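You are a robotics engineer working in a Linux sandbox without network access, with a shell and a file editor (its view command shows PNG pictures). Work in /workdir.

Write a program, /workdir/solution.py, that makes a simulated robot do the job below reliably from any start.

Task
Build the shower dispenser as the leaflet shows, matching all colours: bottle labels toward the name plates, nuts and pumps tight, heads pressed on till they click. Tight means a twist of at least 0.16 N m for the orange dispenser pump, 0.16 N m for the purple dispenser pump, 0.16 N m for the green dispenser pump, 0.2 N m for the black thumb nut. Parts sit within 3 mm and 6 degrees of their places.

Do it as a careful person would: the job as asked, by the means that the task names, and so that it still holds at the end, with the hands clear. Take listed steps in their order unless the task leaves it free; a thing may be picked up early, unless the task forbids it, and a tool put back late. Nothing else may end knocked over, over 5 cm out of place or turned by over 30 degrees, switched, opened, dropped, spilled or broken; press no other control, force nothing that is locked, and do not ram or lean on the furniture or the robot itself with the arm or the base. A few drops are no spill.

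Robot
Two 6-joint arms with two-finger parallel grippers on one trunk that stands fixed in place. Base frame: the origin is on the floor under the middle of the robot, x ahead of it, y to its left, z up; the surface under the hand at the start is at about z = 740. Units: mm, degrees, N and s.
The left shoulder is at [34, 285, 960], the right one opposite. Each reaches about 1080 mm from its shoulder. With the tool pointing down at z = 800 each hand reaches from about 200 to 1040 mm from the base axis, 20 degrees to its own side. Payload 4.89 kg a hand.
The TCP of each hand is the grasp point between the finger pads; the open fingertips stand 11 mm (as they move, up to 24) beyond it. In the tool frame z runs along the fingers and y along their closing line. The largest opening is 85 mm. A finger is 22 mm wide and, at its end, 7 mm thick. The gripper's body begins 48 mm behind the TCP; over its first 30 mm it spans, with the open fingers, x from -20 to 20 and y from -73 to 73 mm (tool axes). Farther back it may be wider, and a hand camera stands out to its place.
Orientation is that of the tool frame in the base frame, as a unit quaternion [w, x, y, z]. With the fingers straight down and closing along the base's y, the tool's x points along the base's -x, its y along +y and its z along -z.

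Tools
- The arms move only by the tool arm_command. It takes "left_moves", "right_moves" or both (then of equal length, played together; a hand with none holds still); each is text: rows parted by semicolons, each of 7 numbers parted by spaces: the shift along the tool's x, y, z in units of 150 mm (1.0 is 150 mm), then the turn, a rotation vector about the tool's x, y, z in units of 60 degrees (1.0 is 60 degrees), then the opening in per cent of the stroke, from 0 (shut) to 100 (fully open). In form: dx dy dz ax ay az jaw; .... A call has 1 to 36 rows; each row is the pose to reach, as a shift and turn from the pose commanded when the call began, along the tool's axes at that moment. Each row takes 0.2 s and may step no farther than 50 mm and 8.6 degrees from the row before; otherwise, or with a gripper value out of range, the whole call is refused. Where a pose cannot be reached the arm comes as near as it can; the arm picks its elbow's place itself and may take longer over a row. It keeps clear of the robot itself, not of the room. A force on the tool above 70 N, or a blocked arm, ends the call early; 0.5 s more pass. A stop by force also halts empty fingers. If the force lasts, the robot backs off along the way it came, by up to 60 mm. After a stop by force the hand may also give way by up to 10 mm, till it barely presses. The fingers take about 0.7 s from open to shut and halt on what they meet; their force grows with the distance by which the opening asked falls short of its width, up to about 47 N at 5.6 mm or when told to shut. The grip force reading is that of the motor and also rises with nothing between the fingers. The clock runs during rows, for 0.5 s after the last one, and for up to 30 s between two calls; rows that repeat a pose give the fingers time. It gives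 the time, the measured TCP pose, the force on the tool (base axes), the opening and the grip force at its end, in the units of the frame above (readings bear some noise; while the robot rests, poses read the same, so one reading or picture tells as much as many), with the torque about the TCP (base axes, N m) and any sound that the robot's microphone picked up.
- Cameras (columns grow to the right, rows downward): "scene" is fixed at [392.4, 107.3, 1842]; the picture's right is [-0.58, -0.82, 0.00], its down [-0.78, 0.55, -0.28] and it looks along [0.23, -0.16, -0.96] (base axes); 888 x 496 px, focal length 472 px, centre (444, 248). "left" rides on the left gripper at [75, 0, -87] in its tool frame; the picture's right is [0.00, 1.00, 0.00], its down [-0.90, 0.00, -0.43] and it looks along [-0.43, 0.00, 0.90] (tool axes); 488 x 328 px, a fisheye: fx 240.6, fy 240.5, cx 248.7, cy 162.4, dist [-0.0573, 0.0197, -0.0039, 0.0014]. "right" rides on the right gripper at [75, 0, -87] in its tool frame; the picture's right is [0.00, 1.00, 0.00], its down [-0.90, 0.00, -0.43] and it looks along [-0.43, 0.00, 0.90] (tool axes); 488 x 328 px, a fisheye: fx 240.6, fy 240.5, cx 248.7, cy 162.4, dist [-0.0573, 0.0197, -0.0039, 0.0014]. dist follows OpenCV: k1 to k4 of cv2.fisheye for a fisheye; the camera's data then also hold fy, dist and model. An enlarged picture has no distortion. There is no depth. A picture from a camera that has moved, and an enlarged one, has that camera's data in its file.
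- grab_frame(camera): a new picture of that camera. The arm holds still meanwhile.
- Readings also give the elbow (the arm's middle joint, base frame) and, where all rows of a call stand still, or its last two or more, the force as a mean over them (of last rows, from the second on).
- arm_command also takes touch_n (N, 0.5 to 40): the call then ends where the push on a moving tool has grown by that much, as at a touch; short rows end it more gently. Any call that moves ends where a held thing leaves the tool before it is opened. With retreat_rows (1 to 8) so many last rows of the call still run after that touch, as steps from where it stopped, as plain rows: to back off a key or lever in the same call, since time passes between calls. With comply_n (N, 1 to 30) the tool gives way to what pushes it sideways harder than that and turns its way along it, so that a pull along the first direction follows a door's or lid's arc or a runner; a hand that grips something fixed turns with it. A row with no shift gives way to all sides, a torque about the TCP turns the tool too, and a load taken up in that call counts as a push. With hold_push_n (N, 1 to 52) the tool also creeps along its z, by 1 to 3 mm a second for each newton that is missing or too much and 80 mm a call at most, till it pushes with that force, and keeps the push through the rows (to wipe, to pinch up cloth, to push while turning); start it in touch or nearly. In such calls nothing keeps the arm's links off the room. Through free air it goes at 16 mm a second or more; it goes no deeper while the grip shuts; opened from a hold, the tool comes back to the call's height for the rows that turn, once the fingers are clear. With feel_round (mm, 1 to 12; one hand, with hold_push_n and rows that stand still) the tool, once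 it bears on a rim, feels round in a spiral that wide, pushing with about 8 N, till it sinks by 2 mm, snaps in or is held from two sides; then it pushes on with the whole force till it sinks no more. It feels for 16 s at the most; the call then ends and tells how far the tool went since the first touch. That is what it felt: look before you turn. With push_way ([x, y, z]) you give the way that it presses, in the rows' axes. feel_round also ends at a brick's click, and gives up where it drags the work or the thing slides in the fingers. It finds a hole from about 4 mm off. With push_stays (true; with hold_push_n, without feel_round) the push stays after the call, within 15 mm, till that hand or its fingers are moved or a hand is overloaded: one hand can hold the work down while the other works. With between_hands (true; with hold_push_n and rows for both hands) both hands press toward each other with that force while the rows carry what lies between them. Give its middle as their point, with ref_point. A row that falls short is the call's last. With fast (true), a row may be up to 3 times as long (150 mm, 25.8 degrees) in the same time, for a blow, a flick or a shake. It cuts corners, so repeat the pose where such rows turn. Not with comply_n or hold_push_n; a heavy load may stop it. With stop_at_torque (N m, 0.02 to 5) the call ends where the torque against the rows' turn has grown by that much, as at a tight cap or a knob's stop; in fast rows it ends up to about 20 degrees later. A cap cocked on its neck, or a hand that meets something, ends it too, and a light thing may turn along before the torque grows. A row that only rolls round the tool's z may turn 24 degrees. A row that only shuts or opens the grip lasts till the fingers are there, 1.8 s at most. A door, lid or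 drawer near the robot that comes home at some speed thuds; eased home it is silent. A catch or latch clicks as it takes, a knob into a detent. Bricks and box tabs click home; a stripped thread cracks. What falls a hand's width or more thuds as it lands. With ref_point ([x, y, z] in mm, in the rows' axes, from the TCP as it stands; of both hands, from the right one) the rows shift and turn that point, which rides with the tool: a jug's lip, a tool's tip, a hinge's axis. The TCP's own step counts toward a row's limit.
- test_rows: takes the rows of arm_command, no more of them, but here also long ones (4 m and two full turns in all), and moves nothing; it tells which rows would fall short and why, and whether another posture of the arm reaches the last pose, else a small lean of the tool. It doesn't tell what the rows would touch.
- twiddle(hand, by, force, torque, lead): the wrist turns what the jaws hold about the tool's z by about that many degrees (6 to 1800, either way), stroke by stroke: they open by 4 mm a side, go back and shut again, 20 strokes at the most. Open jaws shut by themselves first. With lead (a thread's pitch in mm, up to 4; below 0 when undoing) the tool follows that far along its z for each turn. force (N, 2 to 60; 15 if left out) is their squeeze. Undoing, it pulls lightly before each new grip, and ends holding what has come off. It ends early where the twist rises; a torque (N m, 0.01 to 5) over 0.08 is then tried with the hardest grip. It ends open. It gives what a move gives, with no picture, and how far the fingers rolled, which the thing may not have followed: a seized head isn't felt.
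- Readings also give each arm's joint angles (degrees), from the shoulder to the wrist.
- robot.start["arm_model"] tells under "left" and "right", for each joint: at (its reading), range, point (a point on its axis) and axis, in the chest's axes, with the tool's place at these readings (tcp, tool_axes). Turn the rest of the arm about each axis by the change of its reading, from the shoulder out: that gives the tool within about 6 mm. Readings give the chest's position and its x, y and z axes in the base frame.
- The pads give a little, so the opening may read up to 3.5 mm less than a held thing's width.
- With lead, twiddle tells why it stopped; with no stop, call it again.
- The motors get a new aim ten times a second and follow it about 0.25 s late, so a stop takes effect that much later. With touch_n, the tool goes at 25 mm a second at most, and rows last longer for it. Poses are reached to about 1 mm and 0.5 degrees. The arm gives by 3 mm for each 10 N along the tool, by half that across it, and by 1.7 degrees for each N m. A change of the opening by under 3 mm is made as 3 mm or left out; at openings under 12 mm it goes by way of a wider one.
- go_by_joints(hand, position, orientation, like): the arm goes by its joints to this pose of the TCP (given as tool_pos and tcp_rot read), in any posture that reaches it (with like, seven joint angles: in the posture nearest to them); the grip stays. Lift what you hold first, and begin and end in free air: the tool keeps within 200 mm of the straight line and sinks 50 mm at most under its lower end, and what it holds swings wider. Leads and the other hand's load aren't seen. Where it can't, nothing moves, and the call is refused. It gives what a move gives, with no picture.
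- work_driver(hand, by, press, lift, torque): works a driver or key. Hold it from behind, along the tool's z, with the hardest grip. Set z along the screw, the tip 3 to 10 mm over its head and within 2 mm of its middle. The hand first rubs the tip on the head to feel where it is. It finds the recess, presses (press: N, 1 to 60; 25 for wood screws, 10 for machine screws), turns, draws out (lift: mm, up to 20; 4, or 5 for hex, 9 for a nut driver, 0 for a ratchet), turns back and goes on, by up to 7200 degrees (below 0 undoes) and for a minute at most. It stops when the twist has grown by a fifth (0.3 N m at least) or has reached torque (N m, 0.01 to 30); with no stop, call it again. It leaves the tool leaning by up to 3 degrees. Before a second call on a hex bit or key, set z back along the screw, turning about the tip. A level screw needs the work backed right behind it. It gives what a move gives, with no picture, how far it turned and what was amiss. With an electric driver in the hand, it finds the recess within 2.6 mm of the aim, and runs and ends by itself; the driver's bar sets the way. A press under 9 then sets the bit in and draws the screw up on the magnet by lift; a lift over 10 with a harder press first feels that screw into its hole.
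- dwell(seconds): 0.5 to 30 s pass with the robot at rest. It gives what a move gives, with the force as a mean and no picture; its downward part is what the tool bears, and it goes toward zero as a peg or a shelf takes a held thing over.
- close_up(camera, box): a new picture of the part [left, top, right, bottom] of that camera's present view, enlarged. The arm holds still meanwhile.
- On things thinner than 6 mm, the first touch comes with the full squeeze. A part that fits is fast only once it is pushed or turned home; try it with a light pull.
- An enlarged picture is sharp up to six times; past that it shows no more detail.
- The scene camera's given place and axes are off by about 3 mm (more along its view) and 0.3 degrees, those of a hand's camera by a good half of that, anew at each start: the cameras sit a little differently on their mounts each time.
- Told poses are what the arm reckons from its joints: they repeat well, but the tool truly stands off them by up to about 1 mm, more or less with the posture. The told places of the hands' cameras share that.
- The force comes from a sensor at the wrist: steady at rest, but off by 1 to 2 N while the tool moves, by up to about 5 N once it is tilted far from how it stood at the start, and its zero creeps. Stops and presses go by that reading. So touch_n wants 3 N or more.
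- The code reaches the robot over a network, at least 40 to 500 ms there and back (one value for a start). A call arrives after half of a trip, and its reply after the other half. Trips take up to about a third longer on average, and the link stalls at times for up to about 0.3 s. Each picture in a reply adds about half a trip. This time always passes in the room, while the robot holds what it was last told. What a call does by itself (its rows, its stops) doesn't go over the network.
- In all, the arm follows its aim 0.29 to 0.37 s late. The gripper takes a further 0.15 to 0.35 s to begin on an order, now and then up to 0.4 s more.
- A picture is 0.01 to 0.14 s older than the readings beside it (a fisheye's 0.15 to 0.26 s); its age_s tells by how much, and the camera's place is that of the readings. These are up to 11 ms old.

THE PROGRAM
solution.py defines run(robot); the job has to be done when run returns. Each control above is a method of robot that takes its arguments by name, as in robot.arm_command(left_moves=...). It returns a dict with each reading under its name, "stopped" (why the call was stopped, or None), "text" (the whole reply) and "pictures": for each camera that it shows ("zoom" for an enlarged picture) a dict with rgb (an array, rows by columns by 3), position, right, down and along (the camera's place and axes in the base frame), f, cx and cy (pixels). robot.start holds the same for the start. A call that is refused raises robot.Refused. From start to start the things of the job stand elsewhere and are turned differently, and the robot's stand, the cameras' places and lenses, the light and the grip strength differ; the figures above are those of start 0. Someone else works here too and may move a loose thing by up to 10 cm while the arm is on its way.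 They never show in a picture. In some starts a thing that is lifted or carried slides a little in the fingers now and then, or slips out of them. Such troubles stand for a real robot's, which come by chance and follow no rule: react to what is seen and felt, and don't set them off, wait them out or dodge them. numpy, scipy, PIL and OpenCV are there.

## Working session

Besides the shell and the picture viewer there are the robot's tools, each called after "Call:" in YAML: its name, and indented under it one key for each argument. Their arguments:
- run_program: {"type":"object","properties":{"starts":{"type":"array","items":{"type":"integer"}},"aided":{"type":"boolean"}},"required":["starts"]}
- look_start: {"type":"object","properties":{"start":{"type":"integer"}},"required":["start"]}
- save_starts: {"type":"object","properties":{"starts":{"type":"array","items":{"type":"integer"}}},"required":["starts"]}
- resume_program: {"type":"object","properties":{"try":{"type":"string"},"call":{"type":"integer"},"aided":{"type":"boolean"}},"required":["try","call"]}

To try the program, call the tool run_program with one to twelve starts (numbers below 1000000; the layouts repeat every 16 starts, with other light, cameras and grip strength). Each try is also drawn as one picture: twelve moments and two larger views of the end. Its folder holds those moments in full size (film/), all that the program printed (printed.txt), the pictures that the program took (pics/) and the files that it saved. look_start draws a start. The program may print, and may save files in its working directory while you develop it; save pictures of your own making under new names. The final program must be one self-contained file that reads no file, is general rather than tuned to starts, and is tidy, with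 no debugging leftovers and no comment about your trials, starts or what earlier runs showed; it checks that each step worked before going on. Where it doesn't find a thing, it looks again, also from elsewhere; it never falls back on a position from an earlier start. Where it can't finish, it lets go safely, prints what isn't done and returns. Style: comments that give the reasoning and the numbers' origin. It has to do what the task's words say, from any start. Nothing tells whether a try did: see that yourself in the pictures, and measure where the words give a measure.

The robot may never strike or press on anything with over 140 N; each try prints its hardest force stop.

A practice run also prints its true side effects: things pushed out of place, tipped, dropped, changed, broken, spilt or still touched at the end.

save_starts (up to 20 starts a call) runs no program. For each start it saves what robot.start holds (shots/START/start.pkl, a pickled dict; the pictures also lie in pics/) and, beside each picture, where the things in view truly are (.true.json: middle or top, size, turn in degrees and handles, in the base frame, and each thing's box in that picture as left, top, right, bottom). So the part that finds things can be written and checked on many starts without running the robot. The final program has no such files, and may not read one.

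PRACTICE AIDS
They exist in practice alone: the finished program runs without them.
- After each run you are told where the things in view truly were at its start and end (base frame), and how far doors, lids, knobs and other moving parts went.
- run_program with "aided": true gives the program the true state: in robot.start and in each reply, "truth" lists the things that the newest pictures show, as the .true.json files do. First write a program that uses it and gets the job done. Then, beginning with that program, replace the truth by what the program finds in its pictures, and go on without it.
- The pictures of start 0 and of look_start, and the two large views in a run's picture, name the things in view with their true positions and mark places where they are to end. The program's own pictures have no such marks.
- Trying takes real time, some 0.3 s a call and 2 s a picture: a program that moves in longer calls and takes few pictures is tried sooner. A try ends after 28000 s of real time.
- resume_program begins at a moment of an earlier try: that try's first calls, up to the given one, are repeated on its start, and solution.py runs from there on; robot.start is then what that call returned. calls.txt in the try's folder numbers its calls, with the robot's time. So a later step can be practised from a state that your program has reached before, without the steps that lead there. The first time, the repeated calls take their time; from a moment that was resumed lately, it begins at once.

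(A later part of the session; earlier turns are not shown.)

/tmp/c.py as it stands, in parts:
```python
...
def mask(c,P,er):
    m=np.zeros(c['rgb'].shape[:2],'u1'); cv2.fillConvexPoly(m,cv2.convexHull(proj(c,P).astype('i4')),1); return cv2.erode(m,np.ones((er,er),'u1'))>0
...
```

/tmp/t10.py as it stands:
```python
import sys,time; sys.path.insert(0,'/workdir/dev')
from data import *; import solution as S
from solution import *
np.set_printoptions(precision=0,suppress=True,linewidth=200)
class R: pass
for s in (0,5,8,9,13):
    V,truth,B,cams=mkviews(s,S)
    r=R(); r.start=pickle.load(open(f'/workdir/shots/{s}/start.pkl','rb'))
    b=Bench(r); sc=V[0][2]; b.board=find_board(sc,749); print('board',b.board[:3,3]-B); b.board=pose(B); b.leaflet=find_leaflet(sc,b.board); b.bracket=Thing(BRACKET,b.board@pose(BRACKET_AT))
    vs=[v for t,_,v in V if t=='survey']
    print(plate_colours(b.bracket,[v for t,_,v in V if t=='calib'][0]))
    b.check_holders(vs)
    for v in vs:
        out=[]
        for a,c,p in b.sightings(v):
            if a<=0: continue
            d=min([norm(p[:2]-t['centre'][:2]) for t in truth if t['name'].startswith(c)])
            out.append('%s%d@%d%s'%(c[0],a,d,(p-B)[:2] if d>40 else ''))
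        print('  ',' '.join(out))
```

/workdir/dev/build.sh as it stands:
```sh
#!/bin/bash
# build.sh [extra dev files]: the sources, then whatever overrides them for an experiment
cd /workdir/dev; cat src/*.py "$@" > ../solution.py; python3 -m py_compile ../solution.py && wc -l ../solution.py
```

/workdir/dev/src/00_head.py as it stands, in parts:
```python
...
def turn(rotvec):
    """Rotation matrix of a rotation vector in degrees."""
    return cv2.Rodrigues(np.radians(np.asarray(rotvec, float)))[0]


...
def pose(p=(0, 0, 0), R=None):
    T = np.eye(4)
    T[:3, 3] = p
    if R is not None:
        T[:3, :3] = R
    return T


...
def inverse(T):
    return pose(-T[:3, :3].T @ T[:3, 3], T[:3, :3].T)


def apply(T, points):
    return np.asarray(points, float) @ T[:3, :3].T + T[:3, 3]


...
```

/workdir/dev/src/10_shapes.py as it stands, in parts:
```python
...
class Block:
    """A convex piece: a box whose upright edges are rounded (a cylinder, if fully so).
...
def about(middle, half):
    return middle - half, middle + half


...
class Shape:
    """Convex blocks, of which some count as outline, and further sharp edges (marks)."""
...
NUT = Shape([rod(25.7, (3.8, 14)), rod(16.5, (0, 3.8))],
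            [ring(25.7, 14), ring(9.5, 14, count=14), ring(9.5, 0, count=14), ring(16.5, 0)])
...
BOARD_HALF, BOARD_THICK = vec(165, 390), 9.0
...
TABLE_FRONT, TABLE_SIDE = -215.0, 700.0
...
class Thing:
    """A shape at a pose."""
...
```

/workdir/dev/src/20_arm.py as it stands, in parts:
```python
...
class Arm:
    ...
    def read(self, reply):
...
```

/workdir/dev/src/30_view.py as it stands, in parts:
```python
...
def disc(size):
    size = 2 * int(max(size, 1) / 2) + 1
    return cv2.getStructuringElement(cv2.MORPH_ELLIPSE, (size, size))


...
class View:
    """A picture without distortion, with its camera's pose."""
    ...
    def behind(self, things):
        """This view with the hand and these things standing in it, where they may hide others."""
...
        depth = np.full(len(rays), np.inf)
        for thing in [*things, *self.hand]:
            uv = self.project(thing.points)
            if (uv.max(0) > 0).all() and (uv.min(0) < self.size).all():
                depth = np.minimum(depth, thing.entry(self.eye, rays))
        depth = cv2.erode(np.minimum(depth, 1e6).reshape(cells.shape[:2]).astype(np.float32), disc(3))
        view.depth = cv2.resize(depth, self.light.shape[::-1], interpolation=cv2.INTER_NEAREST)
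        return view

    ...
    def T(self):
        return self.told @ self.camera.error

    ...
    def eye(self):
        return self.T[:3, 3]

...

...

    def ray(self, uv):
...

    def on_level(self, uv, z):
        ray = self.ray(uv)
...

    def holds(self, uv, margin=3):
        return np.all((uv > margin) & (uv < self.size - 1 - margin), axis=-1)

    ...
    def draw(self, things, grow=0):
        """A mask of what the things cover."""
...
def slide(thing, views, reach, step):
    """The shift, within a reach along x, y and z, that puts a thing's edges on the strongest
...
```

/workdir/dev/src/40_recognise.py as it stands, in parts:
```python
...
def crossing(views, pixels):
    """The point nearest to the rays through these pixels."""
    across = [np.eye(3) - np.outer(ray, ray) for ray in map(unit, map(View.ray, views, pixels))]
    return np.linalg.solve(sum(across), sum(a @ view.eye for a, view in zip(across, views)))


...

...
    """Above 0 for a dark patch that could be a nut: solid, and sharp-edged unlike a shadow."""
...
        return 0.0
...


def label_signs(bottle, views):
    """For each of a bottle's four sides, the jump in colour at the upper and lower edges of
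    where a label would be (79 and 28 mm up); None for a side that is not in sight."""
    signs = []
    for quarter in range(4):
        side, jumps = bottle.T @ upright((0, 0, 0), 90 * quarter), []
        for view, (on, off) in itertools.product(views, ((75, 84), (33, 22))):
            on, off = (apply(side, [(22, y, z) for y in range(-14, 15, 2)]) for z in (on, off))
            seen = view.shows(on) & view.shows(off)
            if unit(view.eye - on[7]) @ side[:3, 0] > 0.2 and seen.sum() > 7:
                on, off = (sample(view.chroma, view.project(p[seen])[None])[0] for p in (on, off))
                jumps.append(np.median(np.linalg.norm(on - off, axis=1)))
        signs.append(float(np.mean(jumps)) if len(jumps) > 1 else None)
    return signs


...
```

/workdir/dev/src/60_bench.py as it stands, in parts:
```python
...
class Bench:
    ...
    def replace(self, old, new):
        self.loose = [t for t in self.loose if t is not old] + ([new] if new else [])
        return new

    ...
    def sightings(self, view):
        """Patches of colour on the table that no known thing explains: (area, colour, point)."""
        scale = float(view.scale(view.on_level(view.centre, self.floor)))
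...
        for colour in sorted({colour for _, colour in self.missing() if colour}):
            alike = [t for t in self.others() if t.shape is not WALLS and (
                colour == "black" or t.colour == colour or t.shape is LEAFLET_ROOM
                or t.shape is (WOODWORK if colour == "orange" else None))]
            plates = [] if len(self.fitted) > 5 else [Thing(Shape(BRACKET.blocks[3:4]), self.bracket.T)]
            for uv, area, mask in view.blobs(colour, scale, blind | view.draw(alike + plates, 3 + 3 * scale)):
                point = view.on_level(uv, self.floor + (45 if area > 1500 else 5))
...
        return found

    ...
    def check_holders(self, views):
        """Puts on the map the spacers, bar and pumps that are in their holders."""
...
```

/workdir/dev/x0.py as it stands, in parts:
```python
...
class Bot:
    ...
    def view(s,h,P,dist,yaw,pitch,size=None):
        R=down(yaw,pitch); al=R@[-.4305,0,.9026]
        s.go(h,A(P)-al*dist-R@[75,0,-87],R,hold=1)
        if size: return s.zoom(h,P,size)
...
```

```bash
cd /workdir/dev && python3 - <<'EOF'
p='src/40_recognise.py'; s=open(p).read()
a=s.index('def nut_likeness'); b=s.index('def label_signs')
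s=s[:a]+'''def nut_likeness(view, mask, point):
    """Above 0 for a dark patch that could be a nut: solid, and sharp-edged unlike a shadow."""
    scale = float(view.scale(point))
    solid = cv2.morphologyEx(mask.astype(np.uint8), cv2.MORPH_OPEN, disc(10 * scale)) > 0
    if not 150 < solid.sum() / scale ** 2 < 1600:
        return 0.0
    middle = view.on_level(np.argwhere(solid).mean(0)[::-1], point[2])
    lying = [np.eye(3)] + [turn(a * Z) @ turn(80 * Y) for a in range(0, 360, 30)]
    sharpness = max(slide(Thing(NUT, pose(middle - R @ NUT.bulk, R)), [view], (5, 5, 0), 1.0)[1] for R in lying)
    return 100 * (sharpness - 0.0)


'''+s[b:]
open(p,'w').write(s)
p='src/60_bench.py'; s=open(p).read()
s=s.replace('''        hand, found = view.draw(view.hand, 5), []
''','''        top = Thing(Shape([Block((TABLE_FRONT + 8, 500), about(0, TABLE_SIDE - 25), (-10, -9))]), self.board)
        blind, found = view.draw(view.hand, 5) | ~view.covers(top), []
''')
s=s.replace("hand | view.draw(alike","blind | view.draw(alike")
s=s.replace('''                x, y, _ = apply(inverse(self.board), point)
                if TABLE_FRONT - 50 * (area > 1500) < x < 500 and abs(y) < TABLE_SIDE and area > 60:
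                    found.append((nut_likeness(view, mask, scale) if colour == "black" else area, colour, point))
''','''                merit = nut_likeness(view, mask, point) if colour == "black" else area - 60
                found.append((merit, colour, point))
''')
s=s.replace('''        top = Thing(Shape([Block((TABLE_FRONT + 8, 500), about(0, TABLE_SIDE - 25), (-10, -9))]), self.board)
        blind, found = view.draw(view.hand, 5) | ~view.covers(top), []
''','''        x, y, _ = np.moveaxis(apply(inverse(self.board), view.on_level(view.pixels(), self.floor - BOARD_THICK)), 2, 0)
        blind, found = view.draw(view.hand, 5) | (x < TABLE_FRONT + 6) | (x > 500) | (abs(y) > TABLE_SIDE - 40), []
''')
open(p,'w').write(s)
p='src/30_view.py'; s=open(p).read()
a=s.index('    def ray(self'); b=s.index('    def holds(')
s=s[:a]+'''    def pixels(self, cell=1):
        """The middles of the picture's pixels, or of square cells of them."""
        return np.stack(np.meshgrid(*(np.arange((cell - 1) / 2, n, cell) for n in self.size)), -1)

    def ray(self, uv):
        """Rays through pixels, each reaching 1 mm along the camera's axis."""
        return (uv - self.centre) / self.f @ self.T[:3, :2].T + self.T[:3, 2]

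    def on_level(self, uv, z):
        ray = self.ray(uv)
        return self.eye + ray * (z - self.eye[2]) / np.minimum(ray[..., 2:], -0.01)

'''+s[b:]
a=s.index('        view, cell = copy'); b=s.index('        depth = np.full(len(rays)')
s=s[:a]+'''        view, cells = copy.copy(self), self.pixels(4)
        rays = self.ray(cells).reshape(-1, 3)
'''+s[b:]
s=s.replace("reshape(u.shape)","reshape(cells.shape[:2])")
open(p,'w').write(s)
p='src/40_recognise.py'; s=open(p).read()
s=s.replace("for ray in map(View.ray, views, pixels)]","for ray in map(unit, map(View.ray, views, pixels))]")
open(p,'w').write(s)
s=open('/tmp/t10.py').read(); s=s[:s.index("    L=[(tag")].replace("if a==0","if a<=0").replace("print([(t.colour,t.T[1,3]-B[1]) for t in b.loose])","").replace("b.check_holders(vs); ","b.check_holders(vs)")
open('/tmp/t10.py','w').write(s)
EOF
./build.sh; python3 /tmp/t10.py
```

```text
1781 ../solution.py
board [ 6. -1.  0.]
('orange', 'purple', 'green')
   b60@14 b41@280[ -1. 335.] b32@330[ 15. 385.] g5263@4 o5090@1 p3515@2
   b66@1 b39@87[-90. 142.] b30@288[-17. 356.] b15@187[ -3. 193.] g5860@6 o3648@5 p4653@7
   b43@3 b55@189[  98. -348.] g593@2 o456@2
   b57@11 b47@176[-163.  -63.] b61@0 g657@3 o456@1
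board [-1. -2.  0.]
('orange', 'purple', 'green')
   b69@2 b48@127[-84. 356.] g4624@6 o4403@19 o405@18 p3952@5
   b66@3 b44@219[-162.   53.] b44@118[-64. 296.] b33@130[-79. 190.] g4661@5 o4031@5 p873@3 p5783@9
   b46@2 g744@3
   b61@2 g739@5 o710@3 p752@3
board [-6. 14.  0.]
('orange', 'purple', 'green')
   b48@109[ 52. 349.] b59@3 b37@58[ 39. 297.] b40@65[110. 226.] g4567@20 g496@19 o235@19 o621@59[133. 140.] p3515@9
   b57@0 g5048@5 o111@20 o2781@18 p5057@6
   b66@0 g679@3 o301@2 p53@13
   b43@360[-162.  -68.] b45@307[-162.   12.] b66@2 g825@3 o566@1 p74@13
board [-8.  1.  0.]
('orange', 'purple', 'green')
   b69@1 g4648@6 o5610@8 p4879@26
   b58@0 b37@70[-84. 183.] b19@147[ -4. 190.] g5315@6 o3448@4 p960@3 p347@59[194. 306.]
   b55@4 b47@186[  83. -293.] g697@6 o474@2
   b46@239[-165.  -77.] b62@1 g746@3 o640@4 p847@3
board [1. 4. 0.]
('orange', 'purple', 'green')
   b45@0 g5231@6 o87@29 p4272@6
   b45@322[-163.   26.] b62@0 g5388@9 o4035@0 p161@5 p4103@11
   b47@1 g459@4 o463@1 p232@10
   b30@230[-130. -102.] b65@2 g547@4 o540@2 o36@24 p781@4
```

```bash
cd /workdir/dev; ls -la . src; cat build.sh; wc -l src/*.py; cat src/00_head.py src/10_shapes.py
```

```text
.:
total 100
drwxr-xr-x 3 agent agent  4096 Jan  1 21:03 .
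drwxr-xr-x 8 agent agent  4096 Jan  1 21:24 ..
-rwxr-xr-x 1 agent agent   216 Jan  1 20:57 build.sh
-rw-r--r-- 1 agent agent  2537 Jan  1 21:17 data.py
-rw-r--r-- 1 agent agent   865 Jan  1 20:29 e1.py
-rw-r--r-- 1 agent agent  1215 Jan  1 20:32 e2.py
-rw-r--r-- 1 agent agent  1173 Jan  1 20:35 e3.py
-rw-r--r-- 1 agent agent  1516 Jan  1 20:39 e4.py
-rw-r--r-- 1 agent agent  2167 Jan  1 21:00 e5.py
-rw-r--r-- 1 agent agent   727 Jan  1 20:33 mont.py
drwxr-xr-x 2 agent agent  4096 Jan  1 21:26 src
-rw-r--r-- 1 agent agent 45432 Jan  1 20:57 truth0.json
-rw-r--r-- 1 agent agent  4356 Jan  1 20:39 x0.py

src:
total 108
drwxr-xr-x 2 agent agent  4096 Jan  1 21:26 .
drwxr-xr-x 3 agent agent  4096 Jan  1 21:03 ..
-rw-r--r-- 1 agent agent  2896 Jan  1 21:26 00_head.py
-rw-r--r-- 1 agent agent 10274 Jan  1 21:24 10_shapes.py
-rw-r--r-- 1 agent agent  7246 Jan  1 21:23 20_arm.py
-rw-r--r-- 1 agent agent 16718 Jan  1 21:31 30_view.py
-rw-r--r-- 1 agent agent  7325 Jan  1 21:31 40_recognise.py
-rw-r--r-- 1 agent agent 11280 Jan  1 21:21 50_plan.py
-rw-r--r-- 1 agent agent 17281 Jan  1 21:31 60_bench.py
-rw-r--r-- 1 agent agent 13300 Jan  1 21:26 70_job.py
#!/bin/bash
# build.sh [extra dev files]: the sources, then whatever overrides them for an experiment
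cd /workdir/dev; cat src/*.py "$@" > ../solution.py; python3 -m py_compile ../solution.py && wc -l ../solution.py
  117 src/00_head.py
  219 src/10_shapes.py
  145 src/20_arm.py
  348 src/30_view.py
  136 src/40_recognise.py
  217 src/50_plan.py
  311 src/60_bench.py
  288 src/70_job.py
 1781 total
"""Builds the three-bottle shower dispenser of the leaflet.

Order of the leaflet: bottles, spacer tubes, lock bar, thumb nuts, pumps, heads.
Each part is found by fitting its shape to pictures of the hand cameras, gripped where the
hand has room, measured again in the fingers, fitted by touch and then checked.

Units: mm, degrees, N, N m. A pose is a 4 x 4 matrix in the robot's base frame.
"""
import collections
import copy
import functools
import heapq
import itertools
import re

import cv2
import numpy as np
from scipy.spatial.transform import Rotation


class Trouble(Exception):
    """A step did not work out; whoever catches it looks again and retries."""


# ---------------------------------------------------------------------------------------------
# Poses
# ---------------------------------------------------------------------------------------------

X, Y, Z = np.eye(3)
DOWN = np.diag([-1.0, 1.0, -1.0])  # fingers down, closing along y, camera on the robot's side


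def vec(*values):
    return np.array(values, float)


def norm(v):
    return float(np.linalg.norm(v))


def unit(v):
    return v / max(norm(v), 1e-9)


def wrap(angle, period=360.0):
    return (angle + period / 2) % period - period / 2


def turn(rotvec):
    """Rotation matrix of a rotation vector in degrees."""
    return cv2.Rodrigues(np.radians(np.asarray(rotvec, float)))[0]


def turn_of(R):
    """Rotation vector, in degrees, of a rotation matrix."""
    return np.degrees(Rotation.from_matrix(R).as_rotvec())


def swing(a, b):
    """The smallest turn (rotation vector) that takes the unit vector a to b."""
    axis = np.cross(a, b)
    angle = np.degrees(np.arctan2(norm(axis), a @ b))
    return angle * (unit(axis) if norm(axis) > 1e-9 else X)


def pose(p=(0, 0, 0), R=None):
    T = np.eye(4)
    T[:3, 3] = p
    if R is not None:
        T[:3, :3] = R
    return T


def upright(p, yaw=0.0):
    return pose(p, turn(yaw * Z))


def inverse(T):
    return pose(-T[:3, :3].T @ T[:3, 3], T[:3, :3].T)


def apply(T, points):
    return np.asarray(points, float) @ T[:3, :3].T + T[:3, 3]


def shifted(T, by):
    return pose(T[:3, 3] + by, T[:3, :3])


def at_height(T, z):
    return shifted(T, (z - T[2, 3]) * Z)


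def tilt_of(T):
    """Angle between a thing's own z and the vertical."""
    return float(np.degrees(np.arccos(np.clip(T[2, 2], -1, 1))))


def heading(v):
    return float(np.degrees(np.arctan2(v[1], v[0])))


def yaw_of(T):
    """Heading of a thing's own x once the thing is set upright the shortest way."""
    return heading(turn(swing(T[:3, 2], Z)) @ T[:3, 0])


def tool_down(p, yaw=0.0, lean=(0, 0, 0)):
    """A tool pose: fingers down, turned by yaw, then leant about a level rotation vector."""
    return pose(p, turn(lean) @ turn(yaw * Z) @ DOWN)


def yaw_and_lean(T):
    lean = swing(-Z, T[:3, 2])
    return heading(-(turn(-lean) @ T[:3, 0])), lean


# ---------------------------------------------------------------------------------------------
# Shapes. All sizes are measured on the kit, in pictures from known camera places.
# ---------------------------------------------------------------------------------------------

def box_distance(points, half, radius):
    """Signed distance of points from a centred box whose upright edges are rounded."""
    d = np.abs(points) - half
    x, y, z = d[..., 0] + radius, d[..., 1] + radius, d[..., 2]
    side = np.hypot(np.maximum(x, 0), np.maximum(y, 0)) + np.minimum(np.maximum(x, y), 0) - radius
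    return np.hypot(np.maximum(side, 0), np.maximum(z, 0)) + np.minimum(np.maximum(side, z), 0)


class Block:
    """A convex piece: a box whose upright edges are rounded (a cylinder, if fully so).

    bevel rounds off the (bottom, top) edges; it shows in pictures but is too small to count
    for collisions.
    """

    def __init__(self, x, y, z, radius=0.0, bevel=(0.0, 0.0)):
        self.centre = np.mean([x, y, z], axis=1)
        self.half = np.ptp(np.array([x, y, z], float), axis=1) / 2
        self.radius = radius
        self.slack = 0.15 + 0.5 * max(*bevel, radius if radius < self.half[0] else 0)
        steps = 1 if radius == 0 else 3 if radius < 3 else 8
        angles = np.radians([90 * (q + (i + 0.5) / steps) for q in range(4) for i in range(steps)])
        out = np.c_[np.cos(angles), np.sin(angles)]
        rim = self.centre[:2] + np.sign(out) * (self.half[:2] - radius) + out * radius
        rings = []
        for level, inward, size in ((min(z), 1, bevel[0]), (max(z), -1, bevel[1])):
            for a in np.radians([0, 45, 90] if size else [0]):
                height = level + inward * size * (1 - np.sin(a))
                rings.append(np.c_[rim - out * size * (1 - np.cos(a)), np.full(len(rim), height)])
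        self.points = np.vstack(rings)

    def entry(self, eye, rays):
        """After how many ray lengths each ray enters this piece; infinite if it misses.

        Eye and rays are in the owner's frame. The piece is shrunk a little, so that it does not
        hide its own edges.
        """
        start, half = eye - self.centre, self.half - self.slack
        rays = np.where(np.abs(rays) < 1e-9, 1e-9, rays)
        a, b = (-half - start) / rays, (half - start) / rays
        enter, leave = np.minimum(a, b).max(1), np.maximum(a, b).min(1)
        if self.radius >= self.half[0]:
            square = (rays[:, :2] ** 2).sum(1)
            mid = -(rays[:, :2] @ start[:2]) / square
            root = np.sqrt(np.maximum(mid ** 2 - (start[:2] @ start[:2] - half[0] ** 2) / square, 0))
            enter, leave = np.maximum(enter, mid - root), np.minimum(leave, mid + root)
        return np.where(leave > np.maximum(enter, 0), enter, np.inf)


def about(middle, half):
    return middle - half, middle + half


def rod(diameter, z, at=(0, 0), bevel=(0.0, 0.0)):
    r = diameter / 2
    return Block(about(at[0], r), about(at[1], r), z, r, bevel)


def ring(diameter, z, at=(0, 0), count=20):
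    """A level circle as short segments."""
    a = np.linspace(0, 2 * np.pi, count + 1)
    r = diameter / 2 / np.cos(np.pi / count)  # so that the segments' middles lie on the circle
    corners = np.c_[at[0] + r * np.cos(a), at[1] + r * np.sin(a), np.full(count + 1, z)]
    return np.stack([corners[:-1], corners[1:]], 1)


def trace(corners, z, step=6.0):
    """A level polyline as short segments."""
    segments = []
    for a, b in zip(corners, corners[1:]):
        ends = np.linspace((*a, z), (*b, z), int(norm(np.subtract(a, b)) / step) + 2)
        segments.append(np.stack([ends[:-1], ends[1:]], 1))
    return np.vstack(segments)


def oblong(x, y, z, step=6.0):
    return trace([(x[0], y[0]), (x[1], y[0]), (x[1], y[1]), (x[0], y[1]), (x[0], y[0])], z, step)


def skin(blocks, spacing):
    """Points spread over the blocks, to test them against obstacles."""
    points = []
    for b in blocks:
        axes = [np.linspace(c - h, c + h, int(2 * h / spacing) + 2) for c, h in zip(b.centre, b.half)]
        grid = np.stack(np.meshgrid(*axes), -1).reshape(-1, 3)
        depth = box_distance(grid - b.centre, b.half, b.radius)
        points.append(grid[(depth > -0.7 * spacing) & (depth < 0.01)])
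        if b.radius:
            points.append(b.points[::2])
    return np.vstack(points)


class Shape:
    """Convex blocks, of which some count as outline, and further sharp edges (marks)."""

    def __init__(self, blocks, marks=(), outlined=slice(None)):
        self.blocks, self.outlined = blocks, blocks[outlined]
        self.marks = np.vstack(marks) if marks else np.zeros((0, 2, 3))
        self.points = np.vstack([b.points for b in blocks])
        self.bulk = np.average([b.centre for b in blocks], 0, [b.half.prod() for b in blocks])
        self.radius = np.linalg.norm(self.points - self.bulk, axis=1).max()

    def skin(self):
        return skin(self.blocks, 12)


BAY_Y = (58.0, 0.0, -58.0)
STUD_Y = (104.0, -104.0)
PLATE_TOP, STUD_TOP = 5.0, 121.0

# A part's frame: z along its axis, up when fitted; x toward its label or nozzle.
# Its first block is the one that bears its colour.
BOTTLE = Shape([Block((-22, 22), (-22, 22), (0, 92), 3.5, (1.8, 0.3)),
                rod(22.5, (92, 120), bevel=(0, 1.6))], [ring(17, 120)])
SPACER = Shape([rod(15, (0, 95))], [ring(15, 95), ring(9.6, 95)])
BAR = Shape([Block((-20, 20), (-118, 118), (0, 8))],
            [oblong((-20, 20), (-118, 118), 8)] + [ring(24.8, 8, (0, y)) for y in BAY_Y]
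            + [ring(9.6, 8, (0, y), 12) for y in STUD_Y], outlined=slice(0))
NUT = Shape([rod(25.7, (3.8, 14)), rod(16.5, (0, 3.8))],
            [ring(25.7, 14), ring(9.5, 14, count=14), ring(9.5, 0, count=14), ring(16.5, 0)])
PUMP = Shape([rod(32.8, (0, 17)), rod(8, (17, 34), bevel=(0, 1.0)), rod(5, (-66, 0))],
             [ring(32.8, 17), ring(6, 34, count=12)])
HEAD = Shape([rod(21, (0, 19), bevel=(0, 2.2)),
              Block((9, 24.8), (-3.8, 3.8), (12.3, 18), 1.2, (1.2, 1.2))],
             [ring(18.1, 19), ring(20.8, 0), ring(10, 0, count=12)])

# The bracket's frame: origin under its middle, x away from the name plates, y along it.
BRACKET = Shape([rod(8, (PLATE_TOP, STUD_TOP), (0, y), (0, 1.2)) for y in STUD_Y]
                + [Block((-30, 30), (-118, 118), (0, PLATE_TOP)),
                   Block((-30, -23), (-87, 87), (PLATE_TOP, 22)),
                   Block((23, 30), (-87, 87), (PLATE_TOP, 34))],
                [ring(5.6, STUD_TOP, (0, y), 12) for y in STUD_Y]
                + [trace([(-29.3, 89 * s), (-29.3, 117.3 * s), (29.3, 117.3 * s), (29.3, 89 * s)],
                         PLATE_TOP, 4.0) for s in (1, -1)], outlined=slice(2))

# The parts board's frame: origin in the middle of its top, axes as the bracket's.
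BOARD_HALF, BOARD_THICK = vec(165, 390), 9.0
BRACKET_AT, BAR_AT = vec(45, 0, 0), vec(-95, 0, 12)
PEGS_AT = (vec(0, 230, 0), vec(0, 310, 0))
RACK_SEATS = [vec(110, y, 76) for y in (-214, -280, -346)]
BOARD = Shape([Block(about(0, BOARD_HALF[0]), about(0, BOARD_HALF[1]), (-BOARD_THICK, 0))],
              [oblong(about(0, BOARD_HALF[0]), about(0, BOARD_HALF[1]), 0, 15.0)], outlined=slice(0))
WOODWORK = Shape([Block(about(110, 22), about(-280, 98), (68, 76))]  # the rack for the pumps
                 + [Block(about(110, 22), about(y, 5), (0, 68)) for y in (-187, -373)]
                 + [Block(about(45 + x, 6), about(y, 15), (0, 6))  # the stops round the bracket
                    for x in (-37, 37) for y in (-99, 99)]
                 + [Block(about(45, 20), about(y, 6), (0, 6)) for y in (-125, 125)]
                 + [Block(about(-95, 25), about(y, 5), (0, 12)) for y in (-81, 81)]  # under the bar
                 + [rod(8, (0, 14), at[:2]) for at in PEGS_AT])
# The table ends 215 mm before the board's middle and 700 mm to either side, close to walls.
TABLE_FRONT, TABLE_SIDE = -215.0, 700.0
TABLE = Shape([Block((TABLE_FRONT, 620), about(0, TABLE_SIDE), (-BOARD_THICK - 100, -BOARD_THICK))])
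WALLS = Shape([Block((-900, 900), (s * 735, s * 900), (-700, 900)) for s in (1, -1)]
              + [Block((600, 900), (-900, 900), (-700, 900))])

# The leaflet is an A3 card that leans back by 27 degrees. Its frame: origin in the middle of its
# lower edge, x up the card, z out of its face.
LEAFLET = Shape([Block((0, 297), (-210, 210), (-4, 0))], [oblong((0, 297), (-210, 210), 0, 12.0)],
                outlined=slice(0))
LEAFLET_LEAN = turn(-63 * Y)
# The scene camera places it to about 15 mm.
LEAFLET_ROOM = Shape([Block((-20, 320), (-232, 232), (-60, 18))])


# The gripper, in its tool frame. The sizes are those of the robot's description.
CAMERA = pose((75, 0, -87), np.array([[0, 1, 0], [-0.9026, 0, -0.4305], [-0.4305, 0, 0.9026]]).T)
FULL_OPEN = 85.0


def tip_reach(opening):
    """How far the fingertips stand beyond the TCP: 11 mm open, 24 mm nearly shut.

    The fingers swing on 57 mm links, which stand straight at an opening of 11 mm.
    """
    return np.sqrt(57.4 ** 2 - (opening / 2 - 5.5) ** 2) - 32.9


def finger_blocks(opening):
    """Both fingers: tip, upper half of the pad and the links up to the gripper's body."""
    tip, y = tip_reach(opening), opening / 2
    blocks = []
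    for s in (1, -1):
        blocks += [Block((-11, 11), (s * y, s * (y + 8)), (tip - 16, tip)),
                   Block((-11, 11), (s * y, s * (y + 14)), (tip - 38, tip - 16)),
                   Block((-19, 19), (s * min(y + 3, 25), s * (y + 33)), (-48, tip - 38))]
    return blocks


HAND_BODY = [Block((-20, 20), (-73, 73), (-78, -48)), rod(80, (-150, -78)),
             Block((55, 98), (-22, 22), (-118, -72)), Block((35, 75), (-12, 12), (-135, -100))]


class Thing:
    """A shape at a pose."""

    def __init__(self, shape, T, colour=None):
        self.shape, self.T, self.colour = shape, T, colour

    def at(self, T):
        return Thing(self.shape, T, self.colour)

    @property
    def points(self):
        return apply(self.T, self.shape.points)

    @property
    def middle(self):
        return apply(self.T, self.shape.bulk)

    def entry(self, eye, rays):
        eye, rays = apply(inverse(self.T), eye), rays @ self.T[:3, :3]
        return np.min([b.entry(eye, rays) for b in self.shape.blocks], axis=0)
```

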